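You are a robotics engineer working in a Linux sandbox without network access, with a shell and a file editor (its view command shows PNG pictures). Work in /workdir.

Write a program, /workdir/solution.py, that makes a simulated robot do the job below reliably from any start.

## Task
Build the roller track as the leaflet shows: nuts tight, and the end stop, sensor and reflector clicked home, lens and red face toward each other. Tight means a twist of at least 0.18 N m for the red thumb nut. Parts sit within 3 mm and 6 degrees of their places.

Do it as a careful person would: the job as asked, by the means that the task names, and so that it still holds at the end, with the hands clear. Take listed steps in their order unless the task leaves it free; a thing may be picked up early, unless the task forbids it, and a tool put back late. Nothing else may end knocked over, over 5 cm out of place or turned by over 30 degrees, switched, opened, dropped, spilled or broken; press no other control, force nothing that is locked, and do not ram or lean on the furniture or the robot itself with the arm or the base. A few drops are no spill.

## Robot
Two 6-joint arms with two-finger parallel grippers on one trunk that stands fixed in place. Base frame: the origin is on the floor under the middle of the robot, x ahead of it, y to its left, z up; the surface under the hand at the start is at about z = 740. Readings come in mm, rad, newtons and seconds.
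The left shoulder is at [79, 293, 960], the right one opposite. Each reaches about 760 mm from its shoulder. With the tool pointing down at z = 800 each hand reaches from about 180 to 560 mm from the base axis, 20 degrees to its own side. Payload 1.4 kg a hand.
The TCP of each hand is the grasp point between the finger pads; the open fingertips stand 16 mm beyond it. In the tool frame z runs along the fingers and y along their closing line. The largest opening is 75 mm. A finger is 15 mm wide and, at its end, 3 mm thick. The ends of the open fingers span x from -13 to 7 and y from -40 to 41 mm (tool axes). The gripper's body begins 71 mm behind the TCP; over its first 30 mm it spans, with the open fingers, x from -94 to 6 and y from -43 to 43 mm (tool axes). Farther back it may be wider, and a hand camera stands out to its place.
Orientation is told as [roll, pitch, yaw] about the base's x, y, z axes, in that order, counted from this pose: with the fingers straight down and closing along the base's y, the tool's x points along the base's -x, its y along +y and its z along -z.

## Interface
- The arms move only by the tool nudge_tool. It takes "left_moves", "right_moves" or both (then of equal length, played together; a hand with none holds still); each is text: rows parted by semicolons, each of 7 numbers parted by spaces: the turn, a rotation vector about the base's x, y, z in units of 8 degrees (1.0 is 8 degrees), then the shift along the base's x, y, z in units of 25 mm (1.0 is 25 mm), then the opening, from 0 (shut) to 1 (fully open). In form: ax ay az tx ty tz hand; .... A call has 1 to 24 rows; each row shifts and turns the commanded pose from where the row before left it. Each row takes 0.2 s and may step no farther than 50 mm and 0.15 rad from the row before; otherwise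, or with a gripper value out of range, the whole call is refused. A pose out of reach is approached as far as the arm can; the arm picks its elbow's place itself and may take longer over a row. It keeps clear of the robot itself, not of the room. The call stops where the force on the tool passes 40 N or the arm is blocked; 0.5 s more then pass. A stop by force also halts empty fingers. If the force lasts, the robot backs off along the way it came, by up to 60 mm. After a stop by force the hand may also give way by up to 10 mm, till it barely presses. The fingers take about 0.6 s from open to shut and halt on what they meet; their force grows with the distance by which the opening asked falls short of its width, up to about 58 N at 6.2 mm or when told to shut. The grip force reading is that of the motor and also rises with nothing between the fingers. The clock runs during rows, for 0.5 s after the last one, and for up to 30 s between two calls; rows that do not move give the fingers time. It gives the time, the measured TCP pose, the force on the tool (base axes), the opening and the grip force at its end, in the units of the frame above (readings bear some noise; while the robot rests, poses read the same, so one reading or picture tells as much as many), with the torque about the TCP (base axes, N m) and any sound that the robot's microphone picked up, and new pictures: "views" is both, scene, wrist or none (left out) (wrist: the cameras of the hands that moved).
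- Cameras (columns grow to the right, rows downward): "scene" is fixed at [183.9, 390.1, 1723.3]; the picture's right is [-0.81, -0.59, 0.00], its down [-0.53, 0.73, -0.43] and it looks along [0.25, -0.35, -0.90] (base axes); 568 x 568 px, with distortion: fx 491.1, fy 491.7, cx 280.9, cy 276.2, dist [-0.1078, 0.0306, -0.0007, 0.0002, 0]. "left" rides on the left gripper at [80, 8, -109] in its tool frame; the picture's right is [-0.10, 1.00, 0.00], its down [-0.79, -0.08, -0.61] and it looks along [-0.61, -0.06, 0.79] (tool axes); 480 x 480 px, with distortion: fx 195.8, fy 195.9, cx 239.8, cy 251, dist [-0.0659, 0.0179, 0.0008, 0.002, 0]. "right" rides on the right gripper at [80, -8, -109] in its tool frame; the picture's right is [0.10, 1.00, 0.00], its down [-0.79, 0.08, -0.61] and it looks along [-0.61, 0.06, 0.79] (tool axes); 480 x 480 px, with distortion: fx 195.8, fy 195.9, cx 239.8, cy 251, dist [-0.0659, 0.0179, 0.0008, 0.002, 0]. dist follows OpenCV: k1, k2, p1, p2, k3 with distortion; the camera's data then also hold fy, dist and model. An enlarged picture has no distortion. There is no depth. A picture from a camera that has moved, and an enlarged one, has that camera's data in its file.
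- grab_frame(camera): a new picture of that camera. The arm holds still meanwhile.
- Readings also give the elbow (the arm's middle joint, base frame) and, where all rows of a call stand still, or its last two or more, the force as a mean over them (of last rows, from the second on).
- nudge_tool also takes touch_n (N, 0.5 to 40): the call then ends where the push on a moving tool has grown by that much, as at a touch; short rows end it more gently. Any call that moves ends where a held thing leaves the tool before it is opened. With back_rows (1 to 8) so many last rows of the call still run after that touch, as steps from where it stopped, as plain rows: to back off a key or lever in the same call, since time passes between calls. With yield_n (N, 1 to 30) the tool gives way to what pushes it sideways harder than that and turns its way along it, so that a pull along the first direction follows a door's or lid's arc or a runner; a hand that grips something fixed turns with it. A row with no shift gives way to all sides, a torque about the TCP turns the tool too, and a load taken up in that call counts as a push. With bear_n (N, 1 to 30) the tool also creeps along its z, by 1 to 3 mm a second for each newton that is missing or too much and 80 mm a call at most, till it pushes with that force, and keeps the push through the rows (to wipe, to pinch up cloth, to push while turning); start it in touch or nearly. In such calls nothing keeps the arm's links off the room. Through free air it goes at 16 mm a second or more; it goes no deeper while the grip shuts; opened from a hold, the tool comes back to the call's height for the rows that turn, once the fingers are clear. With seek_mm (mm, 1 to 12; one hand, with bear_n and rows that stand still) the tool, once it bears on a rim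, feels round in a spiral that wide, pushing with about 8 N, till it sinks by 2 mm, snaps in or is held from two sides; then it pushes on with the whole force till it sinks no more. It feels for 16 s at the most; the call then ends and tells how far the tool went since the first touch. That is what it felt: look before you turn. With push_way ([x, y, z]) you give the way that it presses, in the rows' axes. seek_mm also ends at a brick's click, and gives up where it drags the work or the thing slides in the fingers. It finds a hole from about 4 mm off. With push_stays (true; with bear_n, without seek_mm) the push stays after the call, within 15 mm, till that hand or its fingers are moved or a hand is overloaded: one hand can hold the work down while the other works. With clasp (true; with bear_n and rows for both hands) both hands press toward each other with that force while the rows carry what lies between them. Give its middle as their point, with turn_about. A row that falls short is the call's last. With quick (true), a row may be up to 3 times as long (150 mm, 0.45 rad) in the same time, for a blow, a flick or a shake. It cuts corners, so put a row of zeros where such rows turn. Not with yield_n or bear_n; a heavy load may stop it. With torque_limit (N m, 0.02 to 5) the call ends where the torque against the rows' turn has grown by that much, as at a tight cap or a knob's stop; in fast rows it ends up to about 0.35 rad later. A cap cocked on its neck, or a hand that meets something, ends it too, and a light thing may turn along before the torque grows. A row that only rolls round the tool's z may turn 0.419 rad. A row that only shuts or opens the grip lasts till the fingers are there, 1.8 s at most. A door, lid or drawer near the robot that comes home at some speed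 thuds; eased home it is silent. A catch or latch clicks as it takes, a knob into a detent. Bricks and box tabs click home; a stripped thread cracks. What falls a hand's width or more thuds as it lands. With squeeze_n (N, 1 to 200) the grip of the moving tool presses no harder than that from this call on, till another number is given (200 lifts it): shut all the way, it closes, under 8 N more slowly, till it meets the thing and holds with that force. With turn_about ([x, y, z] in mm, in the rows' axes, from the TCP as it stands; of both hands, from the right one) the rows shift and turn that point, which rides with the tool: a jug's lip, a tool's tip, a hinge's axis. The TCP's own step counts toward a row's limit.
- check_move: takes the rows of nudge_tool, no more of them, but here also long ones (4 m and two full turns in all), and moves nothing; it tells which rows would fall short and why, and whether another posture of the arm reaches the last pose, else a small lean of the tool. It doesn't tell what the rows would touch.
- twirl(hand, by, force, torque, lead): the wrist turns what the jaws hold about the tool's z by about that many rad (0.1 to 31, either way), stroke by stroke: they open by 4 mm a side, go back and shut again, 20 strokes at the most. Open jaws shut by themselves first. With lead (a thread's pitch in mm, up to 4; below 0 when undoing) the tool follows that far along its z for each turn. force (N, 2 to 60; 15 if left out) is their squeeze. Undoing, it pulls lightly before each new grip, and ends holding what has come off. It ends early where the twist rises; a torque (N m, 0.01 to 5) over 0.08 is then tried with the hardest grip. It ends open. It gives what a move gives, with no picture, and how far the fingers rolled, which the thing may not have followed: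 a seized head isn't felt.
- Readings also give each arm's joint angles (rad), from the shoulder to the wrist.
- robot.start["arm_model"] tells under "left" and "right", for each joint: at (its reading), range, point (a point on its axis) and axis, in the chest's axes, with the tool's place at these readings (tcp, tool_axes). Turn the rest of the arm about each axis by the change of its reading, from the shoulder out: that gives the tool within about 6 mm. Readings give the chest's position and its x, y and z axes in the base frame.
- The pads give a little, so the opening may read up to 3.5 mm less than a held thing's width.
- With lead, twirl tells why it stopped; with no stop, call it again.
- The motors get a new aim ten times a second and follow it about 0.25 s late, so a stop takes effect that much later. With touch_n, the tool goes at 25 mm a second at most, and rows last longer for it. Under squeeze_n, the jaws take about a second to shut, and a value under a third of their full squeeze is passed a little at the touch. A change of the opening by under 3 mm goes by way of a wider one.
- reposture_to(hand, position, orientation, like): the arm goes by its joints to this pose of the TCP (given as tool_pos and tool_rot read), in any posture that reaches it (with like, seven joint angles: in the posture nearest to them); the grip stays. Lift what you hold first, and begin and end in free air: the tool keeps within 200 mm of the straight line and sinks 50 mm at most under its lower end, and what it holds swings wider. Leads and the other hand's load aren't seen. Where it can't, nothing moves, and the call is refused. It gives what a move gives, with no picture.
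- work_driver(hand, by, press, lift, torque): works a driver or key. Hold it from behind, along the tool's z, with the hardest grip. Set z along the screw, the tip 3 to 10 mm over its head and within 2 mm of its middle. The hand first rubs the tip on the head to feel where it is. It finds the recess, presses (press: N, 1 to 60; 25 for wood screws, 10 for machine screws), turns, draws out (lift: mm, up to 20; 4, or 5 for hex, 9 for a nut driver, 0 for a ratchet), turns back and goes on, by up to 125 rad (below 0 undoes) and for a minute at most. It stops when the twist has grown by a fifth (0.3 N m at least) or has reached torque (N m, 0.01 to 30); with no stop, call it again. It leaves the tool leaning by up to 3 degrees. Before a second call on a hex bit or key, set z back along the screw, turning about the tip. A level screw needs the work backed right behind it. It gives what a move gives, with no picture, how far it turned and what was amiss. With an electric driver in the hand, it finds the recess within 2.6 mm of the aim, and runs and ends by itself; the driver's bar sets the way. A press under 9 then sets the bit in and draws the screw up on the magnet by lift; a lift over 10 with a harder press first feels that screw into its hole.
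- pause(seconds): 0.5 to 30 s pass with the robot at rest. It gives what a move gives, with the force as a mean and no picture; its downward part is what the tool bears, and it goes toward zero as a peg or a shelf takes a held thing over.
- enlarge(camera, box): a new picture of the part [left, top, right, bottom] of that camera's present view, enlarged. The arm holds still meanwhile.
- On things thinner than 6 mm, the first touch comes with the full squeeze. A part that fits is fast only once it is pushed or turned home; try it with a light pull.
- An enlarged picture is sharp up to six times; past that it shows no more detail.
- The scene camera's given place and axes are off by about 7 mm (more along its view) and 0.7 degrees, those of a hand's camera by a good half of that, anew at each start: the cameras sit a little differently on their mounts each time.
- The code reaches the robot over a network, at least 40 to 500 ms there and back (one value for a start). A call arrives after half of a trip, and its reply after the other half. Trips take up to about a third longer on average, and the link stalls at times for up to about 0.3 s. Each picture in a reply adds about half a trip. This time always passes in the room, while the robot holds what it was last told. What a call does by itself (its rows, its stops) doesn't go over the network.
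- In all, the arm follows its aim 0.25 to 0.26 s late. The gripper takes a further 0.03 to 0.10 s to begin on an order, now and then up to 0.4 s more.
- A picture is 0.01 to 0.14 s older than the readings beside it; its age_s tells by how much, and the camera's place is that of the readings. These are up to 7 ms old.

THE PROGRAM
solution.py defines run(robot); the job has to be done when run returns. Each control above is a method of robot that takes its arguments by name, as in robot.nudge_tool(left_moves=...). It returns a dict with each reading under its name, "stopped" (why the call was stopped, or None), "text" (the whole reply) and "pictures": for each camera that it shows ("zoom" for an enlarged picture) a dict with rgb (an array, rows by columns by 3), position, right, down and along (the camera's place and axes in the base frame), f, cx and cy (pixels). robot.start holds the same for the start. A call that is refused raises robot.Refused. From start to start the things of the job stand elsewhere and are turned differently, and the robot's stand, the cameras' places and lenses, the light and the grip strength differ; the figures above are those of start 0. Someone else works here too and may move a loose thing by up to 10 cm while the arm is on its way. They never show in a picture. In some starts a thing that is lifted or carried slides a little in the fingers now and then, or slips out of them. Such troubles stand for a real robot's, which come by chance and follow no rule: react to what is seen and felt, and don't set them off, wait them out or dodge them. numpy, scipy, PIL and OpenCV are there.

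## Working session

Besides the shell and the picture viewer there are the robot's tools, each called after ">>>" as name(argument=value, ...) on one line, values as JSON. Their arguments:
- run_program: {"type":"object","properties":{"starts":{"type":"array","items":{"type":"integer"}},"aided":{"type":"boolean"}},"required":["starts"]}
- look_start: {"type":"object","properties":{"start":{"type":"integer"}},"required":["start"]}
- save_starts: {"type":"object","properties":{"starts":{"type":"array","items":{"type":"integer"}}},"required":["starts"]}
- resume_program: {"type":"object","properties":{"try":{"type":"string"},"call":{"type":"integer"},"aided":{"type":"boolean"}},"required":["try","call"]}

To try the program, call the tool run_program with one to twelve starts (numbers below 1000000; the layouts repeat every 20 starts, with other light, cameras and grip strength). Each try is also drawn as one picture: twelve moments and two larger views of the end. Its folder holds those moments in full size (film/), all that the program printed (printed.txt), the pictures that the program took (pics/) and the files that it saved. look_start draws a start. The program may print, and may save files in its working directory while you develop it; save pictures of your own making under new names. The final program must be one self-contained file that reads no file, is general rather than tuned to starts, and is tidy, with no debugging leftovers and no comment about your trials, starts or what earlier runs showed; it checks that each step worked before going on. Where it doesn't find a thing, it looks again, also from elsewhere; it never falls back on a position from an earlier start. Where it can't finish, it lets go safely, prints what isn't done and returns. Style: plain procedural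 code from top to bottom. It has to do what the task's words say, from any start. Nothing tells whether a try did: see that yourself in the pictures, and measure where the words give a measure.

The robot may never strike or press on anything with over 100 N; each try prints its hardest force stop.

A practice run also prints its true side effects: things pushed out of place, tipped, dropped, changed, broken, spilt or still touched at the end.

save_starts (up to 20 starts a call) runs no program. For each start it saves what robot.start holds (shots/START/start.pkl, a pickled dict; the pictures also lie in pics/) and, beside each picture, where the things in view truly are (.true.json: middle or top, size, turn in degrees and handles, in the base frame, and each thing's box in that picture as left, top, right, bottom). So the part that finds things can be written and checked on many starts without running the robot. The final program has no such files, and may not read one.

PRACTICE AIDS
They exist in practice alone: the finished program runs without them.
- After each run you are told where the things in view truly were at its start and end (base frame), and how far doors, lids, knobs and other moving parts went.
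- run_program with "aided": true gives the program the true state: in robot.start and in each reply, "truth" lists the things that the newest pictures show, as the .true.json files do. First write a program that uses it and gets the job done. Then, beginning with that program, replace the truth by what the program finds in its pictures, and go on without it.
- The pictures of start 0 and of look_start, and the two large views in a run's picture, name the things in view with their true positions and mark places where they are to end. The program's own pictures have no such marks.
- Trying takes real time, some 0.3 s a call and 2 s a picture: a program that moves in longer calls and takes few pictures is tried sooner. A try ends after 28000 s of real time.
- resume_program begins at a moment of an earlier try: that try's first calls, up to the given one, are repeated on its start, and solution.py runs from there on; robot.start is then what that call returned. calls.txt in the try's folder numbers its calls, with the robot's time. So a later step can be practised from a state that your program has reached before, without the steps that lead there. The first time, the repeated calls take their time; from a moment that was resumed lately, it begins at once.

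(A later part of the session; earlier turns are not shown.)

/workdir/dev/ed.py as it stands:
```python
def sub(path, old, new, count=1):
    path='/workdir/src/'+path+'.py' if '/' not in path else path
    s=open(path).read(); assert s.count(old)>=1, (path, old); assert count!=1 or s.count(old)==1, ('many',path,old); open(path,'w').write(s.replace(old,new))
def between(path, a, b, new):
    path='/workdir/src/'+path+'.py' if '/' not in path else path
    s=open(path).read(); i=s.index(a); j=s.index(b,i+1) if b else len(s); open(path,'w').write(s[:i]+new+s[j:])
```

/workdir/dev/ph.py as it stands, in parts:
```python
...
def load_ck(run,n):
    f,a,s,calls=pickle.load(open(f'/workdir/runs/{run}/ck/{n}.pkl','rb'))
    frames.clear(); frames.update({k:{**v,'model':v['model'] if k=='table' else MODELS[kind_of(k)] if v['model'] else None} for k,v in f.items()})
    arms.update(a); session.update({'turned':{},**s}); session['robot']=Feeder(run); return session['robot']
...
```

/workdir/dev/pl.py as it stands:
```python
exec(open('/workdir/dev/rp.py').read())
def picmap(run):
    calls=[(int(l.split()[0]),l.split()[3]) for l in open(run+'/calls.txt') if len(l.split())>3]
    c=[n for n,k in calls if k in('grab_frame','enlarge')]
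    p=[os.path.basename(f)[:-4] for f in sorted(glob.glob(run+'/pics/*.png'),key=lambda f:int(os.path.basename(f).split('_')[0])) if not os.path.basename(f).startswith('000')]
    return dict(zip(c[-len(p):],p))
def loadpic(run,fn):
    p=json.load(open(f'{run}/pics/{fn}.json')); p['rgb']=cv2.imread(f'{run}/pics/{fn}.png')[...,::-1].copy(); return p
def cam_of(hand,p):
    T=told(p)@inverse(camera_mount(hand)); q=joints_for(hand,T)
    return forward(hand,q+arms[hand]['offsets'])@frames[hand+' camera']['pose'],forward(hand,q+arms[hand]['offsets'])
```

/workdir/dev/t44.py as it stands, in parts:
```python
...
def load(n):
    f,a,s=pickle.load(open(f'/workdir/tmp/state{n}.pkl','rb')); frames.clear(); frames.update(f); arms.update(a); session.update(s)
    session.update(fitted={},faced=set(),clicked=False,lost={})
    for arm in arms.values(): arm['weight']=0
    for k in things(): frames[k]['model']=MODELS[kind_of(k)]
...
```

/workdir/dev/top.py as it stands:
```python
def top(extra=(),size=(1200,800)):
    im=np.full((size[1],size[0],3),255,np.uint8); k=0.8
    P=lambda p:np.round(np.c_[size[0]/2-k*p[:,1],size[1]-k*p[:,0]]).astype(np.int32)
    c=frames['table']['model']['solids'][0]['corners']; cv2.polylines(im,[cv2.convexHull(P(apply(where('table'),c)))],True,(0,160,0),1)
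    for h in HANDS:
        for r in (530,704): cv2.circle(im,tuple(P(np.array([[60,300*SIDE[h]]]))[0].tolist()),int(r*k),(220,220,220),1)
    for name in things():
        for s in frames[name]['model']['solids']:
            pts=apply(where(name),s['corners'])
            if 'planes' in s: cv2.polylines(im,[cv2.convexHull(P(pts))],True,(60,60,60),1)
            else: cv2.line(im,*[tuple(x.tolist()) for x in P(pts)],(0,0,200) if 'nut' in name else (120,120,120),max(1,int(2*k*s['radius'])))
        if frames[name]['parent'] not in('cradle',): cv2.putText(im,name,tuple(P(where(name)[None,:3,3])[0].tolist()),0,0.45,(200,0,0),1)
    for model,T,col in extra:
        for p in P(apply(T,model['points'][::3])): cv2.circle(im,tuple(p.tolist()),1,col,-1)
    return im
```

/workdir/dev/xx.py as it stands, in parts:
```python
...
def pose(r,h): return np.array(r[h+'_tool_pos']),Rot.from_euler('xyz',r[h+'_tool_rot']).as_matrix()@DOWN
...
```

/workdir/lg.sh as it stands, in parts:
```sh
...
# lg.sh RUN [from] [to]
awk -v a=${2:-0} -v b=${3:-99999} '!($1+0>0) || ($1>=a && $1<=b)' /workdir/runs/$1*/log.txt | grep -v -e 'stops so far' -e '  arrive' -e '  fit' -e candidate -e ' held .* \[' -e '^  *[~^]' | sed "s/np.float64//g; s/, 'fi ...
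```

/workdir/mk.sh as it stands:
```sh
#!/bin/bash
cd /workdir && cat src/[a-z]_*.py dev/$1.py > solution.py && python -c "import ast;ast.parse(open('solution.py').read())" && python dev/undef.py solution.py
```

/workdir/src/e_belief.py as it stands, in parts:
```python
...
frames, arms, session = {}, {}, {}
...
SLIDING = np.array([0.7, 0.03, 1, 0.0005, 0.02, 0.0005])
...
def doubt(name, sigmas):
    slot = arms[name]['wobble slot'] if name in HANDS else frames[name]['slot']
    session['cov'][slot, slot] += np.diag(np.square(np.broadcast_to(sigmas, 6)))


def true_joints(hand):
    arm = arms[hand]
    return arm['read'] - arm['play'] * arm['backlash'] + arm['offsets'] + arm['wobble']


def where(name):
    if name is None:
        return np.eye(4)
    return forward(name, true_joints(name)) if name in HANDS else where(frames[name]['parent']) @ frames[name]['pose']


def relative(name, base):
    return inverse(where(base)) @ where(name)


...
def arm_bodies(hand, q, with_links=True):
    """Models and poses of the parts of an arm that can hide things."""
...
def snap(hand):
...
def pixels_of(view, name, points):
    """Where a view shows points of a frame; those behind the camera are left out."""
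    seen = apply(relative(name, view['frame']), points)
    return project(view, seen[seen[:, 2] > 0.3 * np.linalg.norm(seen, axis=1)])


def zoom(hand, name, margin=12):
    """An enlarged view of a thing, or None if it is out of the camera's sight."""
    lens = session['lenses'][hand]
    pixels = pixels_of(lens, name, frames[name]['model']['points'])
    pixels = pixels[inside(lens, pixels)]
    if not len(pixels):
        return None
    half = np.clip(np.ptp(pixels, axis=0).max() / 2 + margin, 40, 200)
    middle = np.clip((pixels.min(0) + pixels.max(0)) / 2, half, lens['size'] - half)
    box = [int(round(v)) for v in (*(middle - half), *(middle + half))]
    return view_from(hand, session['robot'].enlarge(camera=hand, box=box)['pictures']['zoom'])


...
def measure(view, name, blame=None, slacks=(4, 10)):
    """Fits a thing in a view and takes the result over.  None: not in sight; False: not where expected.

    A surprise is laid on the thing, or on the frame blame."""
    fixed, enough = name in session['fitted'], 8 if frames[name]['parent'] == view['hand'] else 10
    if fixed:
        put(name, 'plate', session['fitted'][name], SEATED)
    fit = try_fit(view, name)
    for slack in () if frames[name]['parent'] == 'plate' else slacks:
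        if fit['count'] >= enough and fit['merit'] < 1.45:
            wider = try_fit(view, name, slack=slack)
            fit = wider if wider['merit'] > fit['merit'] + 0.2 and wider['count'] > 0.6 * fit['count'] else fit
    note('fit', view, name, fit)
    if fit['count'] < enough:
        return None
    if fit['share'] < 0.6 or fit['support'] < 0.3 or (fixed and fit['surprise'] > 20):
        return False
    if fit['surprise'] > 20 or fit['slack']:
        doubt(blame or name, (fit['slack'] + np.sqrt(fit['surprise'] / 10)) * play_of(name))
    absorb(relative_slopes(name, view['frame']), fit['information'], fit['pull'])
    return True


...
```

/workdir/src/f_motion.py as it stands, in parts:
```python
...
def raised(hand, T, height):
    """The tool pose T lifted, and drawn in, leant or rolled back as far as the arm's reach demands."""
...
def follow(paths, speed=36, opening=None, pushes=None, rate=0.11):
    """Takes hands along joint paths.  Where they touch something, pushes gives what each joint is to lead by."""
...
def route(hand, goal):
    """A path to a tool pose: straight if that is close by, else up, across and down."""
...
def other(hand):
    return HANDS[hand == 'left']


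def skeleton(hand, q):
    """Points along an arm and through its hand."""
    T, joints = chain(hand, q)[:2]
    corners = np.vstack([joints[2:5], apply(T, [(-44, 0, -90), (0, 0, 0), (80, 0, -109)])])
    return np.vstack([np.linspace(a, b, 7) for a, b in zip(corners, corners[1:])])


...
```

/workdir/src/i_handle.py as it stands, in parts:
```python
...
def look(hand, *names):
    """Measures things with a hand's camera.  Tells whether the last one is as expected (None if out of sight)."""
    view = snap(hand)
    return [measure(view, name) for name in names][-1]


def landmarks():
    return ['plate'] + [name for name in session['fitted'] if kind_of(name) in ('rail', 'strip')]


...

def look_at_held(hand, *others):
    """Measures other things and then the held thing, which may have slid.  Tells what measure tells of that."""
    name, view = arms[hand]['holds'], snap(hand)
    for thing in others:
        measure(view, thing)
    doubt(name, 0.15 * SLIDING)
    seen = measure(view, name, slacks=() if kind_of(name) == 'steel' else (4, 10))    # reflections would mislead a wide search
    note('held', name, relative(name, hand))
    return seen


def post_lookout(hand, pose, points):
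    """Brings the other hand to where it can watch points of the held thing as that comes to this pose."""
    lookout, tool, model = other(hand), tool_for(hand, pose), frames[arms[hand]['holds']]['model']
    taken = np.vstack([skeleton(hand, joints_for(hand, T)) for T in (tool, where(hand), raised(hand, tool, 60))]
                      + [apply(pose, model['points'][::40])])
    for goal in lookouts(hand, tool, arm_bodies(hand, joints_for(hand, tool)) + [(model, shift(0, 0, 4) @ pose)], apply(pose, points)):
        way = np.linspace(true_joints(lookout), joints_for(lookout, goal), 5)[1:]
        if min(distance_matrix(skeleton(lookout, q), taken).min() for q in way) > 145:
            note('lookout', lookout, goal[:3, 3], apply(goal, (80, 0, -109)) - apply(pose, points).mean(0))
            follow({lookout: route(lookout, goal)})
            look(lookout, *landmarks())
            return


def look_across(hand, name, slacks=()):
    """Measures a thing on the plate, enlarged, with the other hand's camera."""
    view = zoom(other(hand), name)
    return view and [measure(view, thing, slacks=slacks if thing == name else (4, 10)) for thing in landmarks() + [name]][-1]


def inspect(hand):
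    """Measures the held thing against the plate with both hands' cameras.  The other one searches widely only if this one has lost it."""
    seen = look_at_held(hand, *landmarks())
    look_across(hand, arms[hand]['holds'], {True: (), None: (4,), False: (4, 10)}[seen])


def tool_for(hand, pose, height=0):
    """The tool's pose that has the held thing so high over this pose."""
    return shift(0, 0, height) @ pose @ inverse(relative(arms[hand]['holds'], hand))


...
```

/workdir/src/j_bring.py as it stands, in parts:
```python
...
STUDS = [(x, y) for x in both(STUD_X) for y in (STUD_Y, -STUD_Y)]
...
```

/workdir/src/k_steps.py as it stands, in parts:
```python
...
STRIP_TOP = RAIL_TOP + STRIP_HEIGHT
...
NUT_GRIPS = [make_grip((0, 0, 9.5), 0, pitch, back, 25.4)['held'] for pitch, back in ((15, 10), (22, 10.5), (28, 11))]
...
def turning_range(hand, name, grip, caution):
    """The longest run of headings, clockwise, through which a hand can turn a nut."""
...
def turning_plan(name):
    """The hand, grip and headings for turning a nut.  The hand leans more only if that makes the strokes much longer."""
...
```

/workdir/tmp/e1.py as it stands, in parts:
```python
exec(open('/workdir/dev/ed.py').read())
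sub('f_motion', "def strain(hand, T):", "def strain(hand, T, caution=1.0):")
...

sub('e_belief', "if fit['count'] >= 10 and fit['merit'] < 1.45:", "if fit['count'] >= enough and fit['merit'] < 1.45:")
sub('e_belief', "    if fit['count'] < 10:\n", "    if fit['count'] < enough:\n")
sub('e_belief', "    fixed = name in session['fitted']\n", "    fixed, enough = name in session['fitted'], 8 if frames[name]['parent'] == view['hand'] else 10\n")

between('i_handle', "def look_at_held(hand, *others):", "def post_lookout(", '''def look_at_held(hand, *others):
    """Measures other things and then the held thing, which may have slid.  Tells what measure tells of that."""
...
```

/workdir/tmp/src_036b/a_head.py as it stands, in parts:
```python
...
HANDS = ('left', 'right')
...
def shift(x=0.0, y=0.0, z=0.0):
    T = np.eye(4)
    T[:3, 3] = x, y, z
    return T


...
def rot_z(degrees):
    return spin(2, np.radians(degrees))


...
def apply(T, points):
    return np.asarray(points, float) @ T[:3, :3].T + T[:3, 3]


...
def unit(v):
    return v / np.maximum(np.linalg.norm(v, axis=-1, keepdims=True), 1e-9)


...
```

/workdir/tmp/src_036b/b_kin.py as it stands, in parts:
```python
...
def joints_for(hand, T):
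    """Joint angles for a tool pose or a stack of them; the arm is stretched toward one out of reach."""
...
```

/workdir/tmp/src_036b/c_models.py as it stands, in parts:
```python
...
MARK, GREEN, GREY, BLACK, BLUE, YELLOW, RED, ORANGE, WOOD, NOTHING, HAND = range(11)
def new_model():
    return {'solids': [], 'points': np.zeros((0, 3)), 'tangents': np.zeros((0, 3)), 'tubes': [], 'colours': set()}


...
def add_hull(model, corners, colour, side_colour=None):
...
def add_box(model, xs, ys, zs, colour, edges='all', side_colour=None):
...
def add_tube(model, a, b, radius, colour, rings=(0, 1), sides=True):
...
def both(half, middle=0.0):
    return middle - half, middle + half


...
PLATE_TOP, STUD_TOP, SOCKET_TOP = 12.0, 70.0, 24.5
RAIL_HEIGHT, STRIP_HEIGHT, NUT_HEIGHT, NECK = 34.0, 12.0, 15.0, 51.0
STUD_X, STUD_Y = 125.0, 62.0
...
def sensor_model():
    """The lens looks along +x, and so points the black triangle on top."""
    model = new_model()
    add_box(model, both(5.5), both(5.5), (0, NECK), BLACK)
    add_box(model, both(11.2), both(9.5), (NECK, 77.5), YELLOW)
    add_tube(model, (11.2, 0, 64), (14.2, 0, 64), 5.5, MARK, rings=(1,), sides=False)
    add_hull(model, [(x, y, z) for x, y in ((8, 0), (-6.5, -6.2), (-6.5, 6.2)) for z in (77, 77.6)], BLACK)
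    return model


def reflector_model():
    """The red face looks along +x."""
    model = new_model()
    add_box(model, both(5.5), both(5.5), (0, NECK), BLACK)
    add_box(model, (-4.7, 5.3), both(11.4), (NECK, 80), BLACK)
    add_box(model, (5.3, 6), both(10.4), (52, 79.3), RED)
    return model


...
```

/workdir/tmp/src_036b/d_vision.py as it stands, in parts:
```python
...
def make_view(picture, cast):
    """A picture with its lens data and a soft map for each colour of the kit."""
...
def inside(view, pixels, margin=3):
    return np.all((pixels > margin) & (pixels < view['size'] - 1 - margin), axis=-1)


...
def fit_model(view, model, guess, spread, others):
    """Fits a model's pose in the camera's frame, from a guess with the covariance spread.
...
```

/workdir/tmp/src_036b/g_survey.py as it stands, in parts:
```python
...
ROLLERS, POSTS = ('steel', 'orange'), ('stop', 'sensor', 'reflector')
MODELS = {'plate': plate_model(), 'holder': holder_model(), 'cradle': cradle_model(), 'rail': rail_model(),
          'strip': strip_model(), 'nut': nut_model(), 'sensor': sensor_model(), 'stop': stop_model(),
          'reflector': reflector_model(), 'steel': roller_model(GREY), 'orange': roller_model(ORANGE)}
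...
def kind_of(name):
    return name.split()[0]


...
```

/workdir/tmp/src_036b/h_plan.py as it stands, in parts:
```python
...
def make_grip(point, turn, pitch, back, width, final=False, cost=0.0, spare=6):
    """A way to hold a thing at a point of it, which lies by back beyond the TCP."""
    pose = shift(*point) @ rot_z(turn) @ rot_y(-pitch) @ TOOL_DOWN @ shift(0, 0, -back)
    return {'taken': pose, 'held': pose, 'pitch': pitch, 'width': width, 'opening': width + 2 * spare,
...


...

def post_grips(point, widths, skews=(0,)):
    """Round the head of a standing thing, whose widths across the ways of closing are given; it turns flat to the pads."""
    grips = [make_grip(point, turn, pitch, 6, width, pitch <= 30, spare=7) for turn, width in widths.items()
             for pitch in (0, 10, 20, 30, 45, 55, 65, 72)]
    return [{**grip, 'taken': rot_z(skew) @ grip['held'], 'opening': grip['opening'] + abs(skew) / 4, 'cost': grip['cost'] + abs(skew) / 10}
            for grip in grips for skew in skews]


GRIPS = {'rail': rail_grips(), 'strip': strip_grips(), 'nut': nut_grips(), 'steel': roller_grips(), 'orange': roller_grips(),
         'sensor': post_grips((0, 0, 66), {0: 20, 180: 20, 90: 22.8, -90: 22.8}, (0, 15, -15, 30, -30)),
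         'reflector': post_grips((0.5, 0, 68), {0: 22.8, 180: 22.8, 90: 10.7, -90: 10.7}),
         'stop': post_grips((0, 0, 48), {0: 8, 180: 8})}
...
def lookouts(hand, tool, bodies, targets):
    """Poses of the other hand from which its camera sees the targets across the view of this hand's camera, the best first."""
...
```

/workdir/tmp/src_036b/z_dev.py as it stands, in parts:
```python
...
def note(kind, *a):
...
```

View /workdir/tmp/m.png

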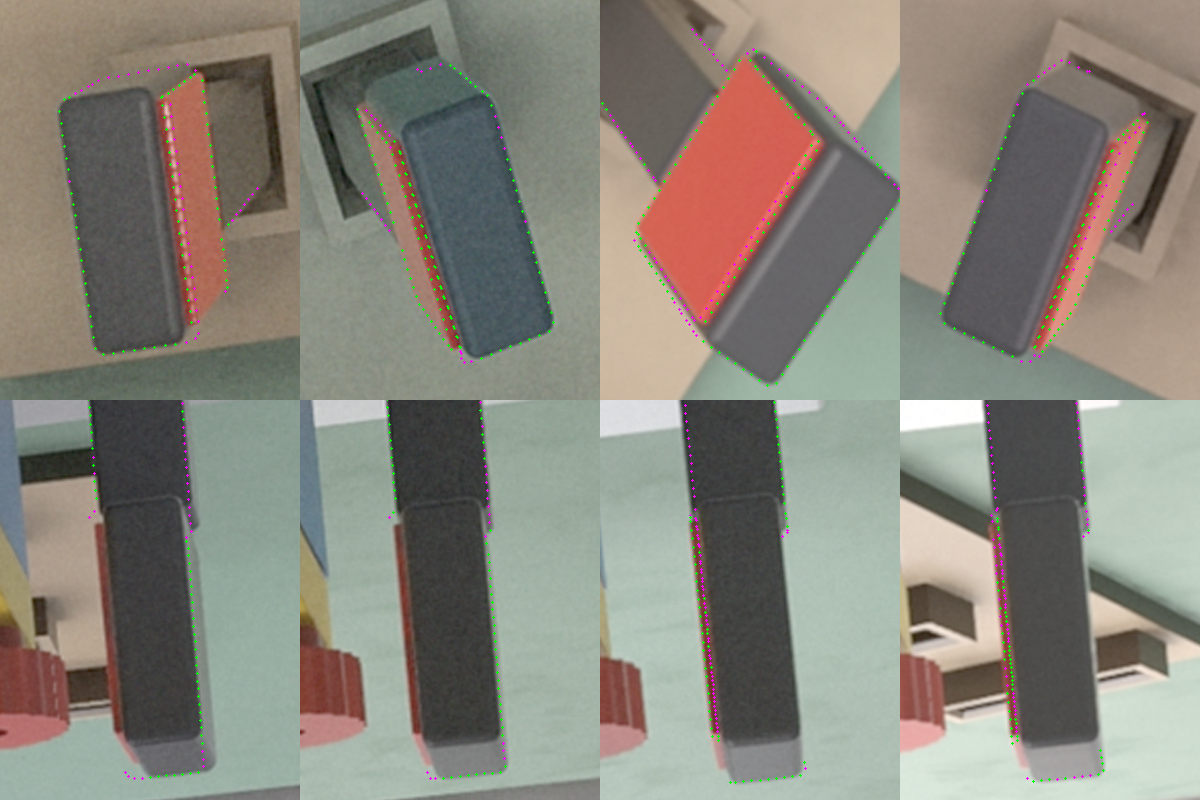

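```bash
cd /workdir && cat > dev/t107.py <<'E'
# calibrate the post models on recorded views
import sys
exec(open('/workdir/dev/ph.py').read())
KIND=sys.argv[1]; data=[]
M=lambda m: MODELS[m] if isinstance(m,str) else m
for run in sorted(glob.glob('/workdir/runs/036_start10[02345689]')+glob.glob('/workdir/runs/035_start6[023]')):
    pm=picmap(run); by={}
    for f in pickle.load(open(run+'/fits.pkl','rb')):
        if isinstance(f[3],str) and f[3]==KIND and f[7]['count']>=20: by.setdefault(f[0],[]).append(f)
    calls=sorted(by); z=[c for c in calls if 'zoom' in pm[c]]; o=[c for c in calls if 'zoom' not in pm[c]]
    for c in {z[0],z[1],z[-1],o[len(o)//3],o[2*len(o)//3]}:
        f=max(by[c],key=lambda f:f[7]['share']+f[7]['support']) if c in z else by[c][0]
        v=make_view(loadpic(run,pm[c]),f[2]); v['maps']=v['maps'].astype(np.float32)
        data.append((v,f[7]['pose'] if c in z else f[4],by[c][0][5].astype(float)+ (np.diag([.3,.3,.3,1e-5,1e-5,1e-5]) if c in z else 0),[(M(m),T.astype(float)) for m,T in f[6]],c in z))
def build(p):
    m=new_model(); add_box(m,both(p['post']),both(p['post']),(0,p['neck']),BLACK)
    if KIND=='reflector':
        add_box(m,(p['x0'],p['x1']),both(p['y']),(p['neck'],p['top']),BLACK); add_box(m,(p['x1'],p['x2']),both(p['ry']),(p['z0'],p['z1']),RED)
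    else:
        add_box(m,both(p['x']),both(p['y']),(p['neck'],p['top']),YELLOW); add_tube(m,(p['x'],0,64),(14.2,0,64),5.5,MARK,rings=(1,),sides=False)
        add_hull(m,[(x,y,z) for x,y in ((8,0),(-6.5,-6.2),(-6.5,6.2)) for z in (p['top']-.5,p['top']+.1)],BLACK)
    return m
def score(p):
    m=build(p); r=np.array([(fit_model(v,m,T,S,O)['share'],z) for v,T,S,O,z in data]); return r[:,0].mean(),r[r[:,1]>0,0].mean(),r[r[:,1]==0,0].mean()
p=dict(post=5.5,neck=51,x0=-4.7,x1=5.3,x2=6,y=11.4,ry=10.4,z0=52,z1=79.3,top=80) if KIND=='reflector' else dict(post=5.5,neck=51,x=11.2,y=9.5,top=77.5)
best=score(p); print(len(data),np.round(best,3),flush=True)
if KIND=='reflector':
    q={**p,'post':5.8,'x0':-5,'x1':5,'x2':6.3,'z0':52.5,'z1':78.7,'neck':50}; s=score(q); print('guess',np.round(s,3))
    if s>best: p,best=q,s
for rnd in range(2):
    for k in p:
        step=(.8 if k in('neck','z0') else .3)
        for d in (step,-step):
            moved=False
            while True:
                q={**p,k:round(p[k]+d,2)}; s=score(q)
                if s[0]>best[0]+.002: p,best,moved=q,s,True
                else: break
            if moved: break
    print(p,np.round(best,3),flush=True)
E
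(timeout 500 python dev/t107.py reflector > tmp/cal_r.txt 2>&1 &) ; timeout 500 python dev/t107.py sensor; sleep 45; cat tmp/cal_r.txt
```

```text
Traceback (most recent call last):
  File "/workdir/dev/t107.py", line 11, in <module>
    for c in {z[0],z[1],z[-1],o[len(o)//3],o[2*len(o)//3]}:
                              ~^^^^^^^^^^^
IndexError: list index out of range
Traceback (most recent call last):
  File "/workdir/dev/t107.py", line 11, in <module>
    for c in {z[0],z[1],z[-1],o[len(o)//3],o[2*len(o)//3]}:
                   ~^^^
IndexError: list index out of range
```

```bash
cd /workdir && sed -i 's/for c in {z\[0\],z\[1\],z\[-1\],o\[len(o)\/\/3\],o\[2\*len(o)\/\/3\]}:/for c in {*z[:2],*z[-1:],*o[len(o)\/\/3:][:1],*o[2*len(o)\/\/3:][:1]}:/' dev/t107.py; export OMP_NUM_THREADS=1; timeout 500 python dev/t107.py reflector > tmp/cal_r.txt 2>&1 & timeout 500 python dev/t107.py sensor; wait; cat /workdir/tmp/cal_r.txt
```

```text
53 [0.86 0.84 0.89]
{'post': 5.8, 'neck': 50.2, 'x': 10.9, 'y': 9.5, 'top': 77.2} [0.9  0.89 0.91]
{'post': 5.8, 'neck': 50.2, 'x': 10.9, 'y': 9.5, 'top': 77.2} [0.9  0.89 0.91]
52 [0.82 0.79 0.86]
guess [0.84 0.79 0.93]
{'post': 6.1, 'neck': 50.8, 'x0': -5, 'x1': 5, 'x2': 6.3, 'y': 11.7, 'ry': 10.4, 'z0': 52.5, 'z1': 77.8, 'top': 80.3} [0.89 0.84 0.96]
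{'post': 6.1, 'neck': 50.8, 'x0': -5, 'x1': 5, 'x2': 6.3, 'y': 11.7, 'ry': 10.4, 'z0': 52.5, 'z1': 77.8, 'top': 80.3} [0.89 0.84 0.96]
```

```bash
cd /workdir && cat > tmp/e2.py <<'E'
exec(open('/workdir/dev/ed.py').read())
sub('c_models', "NECK = 34.0, 12.0, 15.0, 51.0", "NECK = 34.0, 12.0, 15.0, 50.5")
sub('c_models', "add_box(model, both(5.5), both(5.5), (0, NECK), BLACK)", "add_box(model, both(5.9), both(5.9), (0, NECK), BLACK)", 2)
sub('c_models', "both(11.2), both(9.5), (NECK, 77.5), YELLOW)", "both(10.9), both(9.5), (NECK, 77.2), YELLOW)")
sub('c_models', "add_tube(model, (11.2, 0, 64)", "add_tube(model, (10.9, 0, 64)")
sub('c_models', "for z in (77, 77.6)]", "for z in (76.7, 77.3)]")
sub('c_models', "add_box(model, (-4.7, 5.3), both(11.4), (NECK, 80), BLACK)", "add_box(model, both(5), both(11.6), (NECK, 80.2), BLACK)")
sub('c_models', "add_box(model, (5.3, 6), both(10.4), (52, 79.3), RED)", "add_box(model, (5, 6.3), both(10.4), (52.5, 77.9), RED)")

sub('e_belief', "if fit['count'] >= enough and fit['merit'] < 1.45:", "if fit['count'] >= 10 and fit['merit'] < 1.45:")
sub('e_belief', "    if fit['count'] < enough:\n", "    if fit['count'] < 10:\n")
sub('e_belief', "    fixed, enough = name in session['fitted'], 8 if frames[name]['parent'] == view['hand'] else 10\n", "    fixed = name in session['fitted']\n")
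between('e_belief', "def zoom(hand, name, margin=12):", "    pixels = pixels[inside(lens, pixels)]", '''def zoom(hand, name, pose=None):
    """An enlarged view of a thing, or of the place where it is to have this pose; None if that is out of the camera's sight."""
    lens = session['lenses'][hand]
    pixels = pixels_of(lens, None, apply(where(name) if pose is None else pose, frames[name]['model']['points']))
''')
sub('e_belief', "np.ptp(pixels, axis=0).max() / 2 + margin", "np.ptp(pixels, axis=0).max() / 2 + 12")

between('i_handle', "def look_at_held(hand, *others):", "def tool_for(", '''def look_at_held(hand, *others):
    """Measures other things and then the held thing, which may have slid.

    A wide search would be misled by the reflections on steel, and by a post, whose tilt hardly shows from here."""
    name, view = arms[hand]['holds'], snap(hand)
    for thing in others:
        measure(view, thing)
    doubt(name, 0.15 * SLIDING)
    measure(view, name, slacks=() if kind_of(name) in ('steel', *POSTS) else (4, 10))
    note('held', name, relative(name, hand))


def post_lookout(hand, pose, points):
    """Brings the other hand to where it can watch points of the held thing as that comes to this pose.

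    Where glare keeps it from making out the place, it goes to another side."""
    name, lookout, tool, targets, dazzled = arms[hand]['holds'], other(hand), tool_for(hand, pose), apply(pose, points), []
    model = frames[name]['model']
    taken = np.vstack([skeleton(hand, joints_for(hand, T)) for T in (tool, where(hand), raised(hand, tool, 60))]
                      + [apply(pose, model['points'][::40])])
    for goal in lookouts(hand, tool, arm_bodies(hand, joints_for(hand, tool)) + [(model, shift(0, 0, 4) @ pose)], targets):
        side = unit(apply(goal, (80, 0, -109)) - targets.mean(0))
        way = np.linspace(true_joints(lookout), joints_for(lookout, goal), 5)[1:]
        if any(side @ bad > 0.92 for bad in dazzled) or min(distance_matrix(skeleton(lookout, q), taken).min() for q in way) < 145:
            continue
        note('lookout', lookout, goal[:3, 3], side)
        follow({lookout: route(lookout, goal)})
        look(lookout, *landmarks())
        view = zoom(lookout, name, pose)
        seen = [view and measure(view, thing) for thing in landmarks()]
        if seen[0] is not False or seen.count(True) > 1 or len(dazzled) == 2:
            return
        dazzled.append(side)
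        note('DAZZLED', seen)


def look_across(hand, name):
    """Measures a thing on the plate, enlarged, with the other hand's camera."""
    view = zoom(other(hand), name)
    return view and [measure(view, thing) for thing in landmarks() + [name]][-1]


def inspect(hand):
    """Measures the held thing against the plate with both hands' cameras."""
    look_at_held(hand, *landmarks())
    look_across(hand, arms[hand]['holds'])


''')
between('h_plan', "def post_grips(", "GRIPS = {'rail'", '''def post_grips(point, widths, skews=(0,)):
    """Round the head of a standing thing, whose widths across the ways of closing are given; it turns flat to the pads.

    The other hand's camera sees best how it sits in the fingers if they close along its y."""
    grips = [make_grip(point, turn, pitch, 6, width, pitch <= 30, turn % 180 / 90, 7) for turn, width in widths.items()
             for pitch in (0, 10, 20, 30, 45, 55, 65, 72)]
    return [{**grip, 'taken': rot_z(skew) @ grip['held'], 'opening': grip['opening'] + abs(skew) / 4, 'cost': grip['cost'] + abs(skew) / 10}
            for grip in grips for skew in skews]


''')
E
python tmp/e2.py; ./mk.sh s4; grep -n "zoom(" src/*.py; sed -i "s/if kind=='nut' and max(len(turning_range.*/if kind=='nut': h,g,hs=turning_plan(name); MSG.append(('!' if len(hs)<50 or g is not NUT_GRIPS[0] else '')+'range%d:%s%.0f'%(2.5*len(hs),h[0],np.degrees(np.arccos(-g[2,2])))+' elbow %.2f'%(joints_for(h,shift(*where(name)[:3,3])@np.array([rot_z(x) for x in hs])@g)-arms[h]['offsets'])[:,2].min())/" dev/t97.py
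export OMP_NUM_THREADS=1; (python dev/t97.py 0.08 0 1 2 3 4 5 6 7 8 9 > tmp/dry_a.txt 2>&1 &) ; timeout 560 python dev/t97.py 0.08 10 11 12 13 14 15 16 17 18 19 > tmp/dry_b.txt 2>&1; cat tmp/dry_a.txt tmp/dry_b.txt | grep -o -e '^L.* s ' -e '!!![a-z ]*[0-9]*' -e '!range.*' -e 'Traceback.*' | tr '\n' ' ' | sed 's/L /\nL /g'
```

```text
undefined: []
unused: ['sigmas_of']
src/e_belief.py:202:def zoom(hand, name, pose=None):
src/i_handle.py:37:        view, start, parent = zoom(hand, name), frames[name]['pose'], frames[name]['parent']
src/i_handle.py:125:        view = zoom(lookout, name, pose)
src/i_handle.py:135:    view = zoom(other(hand), name)

L 0 0.08 moves 50 52 s  
L 1 0.08 moves 48 42 s  
L 2 0.08 moves 49 42 s  
L 3 0.08 moves 51 43 s  
L 4 0.08 moves 45 30 s  
L 5 0.08 moves 38 24 s  
L 6 0.08 moves 46 32 s  
L 7 0.08 moves 67 73 s  
L 8 0.08 moves 45 31 s  
L 10 0.08 moves 59 74 s  
L 11 0.08 moves 52 51 s  
L 12 0.08 moves 48 38 s  
L 13 0.08 moves 43 32 s  
L 14 0.08 moves 49 33 s  
L 15 0.08 moves 47 32 s  
L 16 0.08 moves 45 27 s  
L 17 0.08 moves 51 43 s  
L 18 0.08 moves 47 32 s  
L 19 0.08 moves 44 35 s  
```

```bash
cd /workdir && sleep 20; cat tmp/dry_a.txt tmp/dry_b.txt | grep -o -e '^L [0-9]*' -e '!!![a-z ]*[0-9]*' -e '!\?range.*' -e 'Traceback.*' -e 'drag[0-9]*@[0-9]*/[0-9.]*' | tr '\n' ' ' | sed 's/L /\nL /g'; cat > dev/t108.py <<'E'
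# turning plans for the recorded belief of a run
import sys
exec(open('/workdir/dev/ph.py').read())
for RUN in sys.argv[1:]:
    cks=sorted(int(os.path.basename(f)[:-4]) for f in glob.glob(f'/workdir/runs/{RUN}/ck/*.pkl')); load_ck(RUN,cks[-1]); s=''
    for x,y in STUDS:
        frames['nut 1'].update(parent='plate',pose=shift(x,y,STRIP_TOP+3))
        h,g,hs=turning_plan('nut 1'); old=max(len(turning_range(k,'nut 1',NUT_GRIPS[0],1)) for k in HANDS)
        s+=' | %s%.0f %d (was %d) el %.2f'%(h[0],np.degrees(np.arccos(-g[2,2])),2.5*len(hs),2.5*old,(joints_for(h,shift(*where('nut 1')[:3,3])@np.array([rot_z(x) for x in hs])@g)-arms[h]['offsets'])[:,2].min())
    print(RUN[4:],[round(arms[h]['offsets'][3],3) for h in HANDS],s)
E
python dev/t108.py $(ls runs | grep 036_) | sed 's/np.float64//g'
```

```text
L 0 drag40@20/0.7 
L 1 
L 2 drag80@62/0.4 drag80@35/0.1 drag20@17/0.1 
L 3 
L 4 
L 5 
L 6 
L 7 drag60@29/3.7 
L 8 
L 9 
L 10 drag40@23/0.0 
L 11 
L 12 
L 13 
L 14 
L 15 
L 16 drag20@14/0.0 
L 17 
L 18 
L 19 start100 [(0.005), (0.059)]  | l15 225 (was 225) el 0.82 | r15 227 (was 227) el 1.26 | r15 227 (was 227) el 1.42 | r15 227 (was 227) el 2.07
start101 [(0.042), (0.084)]  | l15 225 (was 225) el 1.14 | l15 225 (was 225) el 1.89 | r15 157 (was 207) el 0.84 | r15 227 (was 227) el 1.57
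start102 [(0.014), (-0.055)]  | l15 225 (was 225) el 0.75 | r15 227 (was 227) el 1.03 | r15 227 (was 227) el 1.21 | r15 227 (was 227) el 1.93
start103 [(-0.013), (-0.035)]  | l15 227 (was 227) el 1.36 | l15 227 (was 227) el 2.03 | r15 227 (was 227) el 0.71 | r15 227 (was 227) el 1.60
start104 [(0.008), (0.037)]  | l15 227 (was 227) el 0.77 | l15 227 (was 227) el 1.65 | r15 225 (was 225) el 1.02 | r15 225 (was 225) el 1.81
start105 [(0.089), (0.021)]  | l15 227 (was 227) el 1.17 | l15 227 (was 227) el 1.88 | r15 227 (was 227) el 0.78 | r15 225 (was 225) el 1.68
start106 [(-0.003), (0.024)]  | l15 227 (was 227) el 0.76 | l15 227 (was 227) el 1.60 | r15 225 (was 225) el 1.37 | r15 225 (was 225) el 2.04
start107 [(0.052), (0.082)]  | l15 192 (was 227) el 0.65 | r15 227 (was 227) el 1.55 | r15 227 (was 227) el 1.52 | r15 225 (was 225) el 2.15
start108 [(-0.007), (0.043)]  | l15 227 (was 227) el 0.84 | l15 227 (was 227) el 1.68 | r15 225 (was 225) el 1.14 | r15 225 (was 225) el 1.87
start109 [(0.031), (0.012)]  | l15 227 (was 227) el 1.05 | l15 227 (was 227) el 1.82 | r15 227 (was 227) el 0.86 | r15 227 (was 227) el 1.69
start110 [(-0.023), (0.014)]  | l15 225 (was 225) el 0.98 | l15 225 (was 225) el 1.78 | r15 227 (was 227) el 0.92 | r15 227 (was 227) el 1.73
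start111 [(-0.015), (-0.016)]  | l15 227 (was 227) el 1.03 | l15 227 (was 227) el 1.81 | r15 227 (was 227) el 0.89 | r15 227 (was 227) el 1.71
```

```bash
cd /workdir && ls && wc -l src/*.py && grep -n -i "tighten" runs/036_start107/log.txt | head -20; grep -n "sigmas_of" src/*.py dev/*.py | head
```

```text
dev
final.py
lg.sh
mk.sh
pics
runs
shots
solution.py
src
start0
tmp
    82 src/a_head.py
    47 src/b_kin.py
   226 src/c_models.py
   266 src/d_vision.py
   289 src/e_belief.py
   310 src/f_motion.py
   390 src/g_survey.py
   364 src/h_plan.py
   250 src/i_handle.py
   169 src/j_bring.py
   281 src/k_steps.py
    23 src/l_run.py
    80 src/z_dev.py
  2777 total
2220:1001 2135.1 tighten nut 2 right 147.98386998096078 -74.51613001903922
2267:1023 2191.1 tighten nut 2 right 145.60838636065037 -74.39161363934963
2283:1029 2203.2 tighten nut 2 left 54.21484558202877 -125.78515441797123
2334:1055 2264.0 tighten nut 2 right 107.0766715684153 -37.92332843158469
2503:1126 2421.3 tighten nut 2 left 36.978002106419815 -108.02199789358019
2520:1132 2439.0 tighten nut 2 left 36.978002106419815 -108.02199789358019
2534:1136 2445.7 tighten nut 2 left 36.978002106419815 -108.02199789358019
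2548:1140 2452.5 tighten nut 2 left 36.978002106419815 -108.02199789358019
src/e_belief.py:83:def sigmas_of(name, base='table'):
dev/t22.py:12:    if ok: print(name,where(name)[:3,3],round(yaw_of(where(name)),1),sigmas_of(name)[:3],round(time.time()-t,1))
dev/t27.py:5:    if kind=='fit' and 'strip' in a[1]: print('   ',a[0]['hand'],a[0]['frame'],a[1],'share %.2f n %d surprise %.1f'%(a[2]['share'],a[2]['count'],a[2]['surprise']),where(a[1])[:2,3],sigmas_of(a[1])[:2]); VS.append(a[0])
dev/t60.py:3:for n in ['table','plate','rail 1','rail 2','steel 1','steel 2','orange 1','orange 2']: print(n,frames[n]['parent'],frames[n]['pose'][:3,3],eul(frames[n]['pose']),sigmas_of(n,frames[n]['parent'])*[1,1,1,57,57,57])
```

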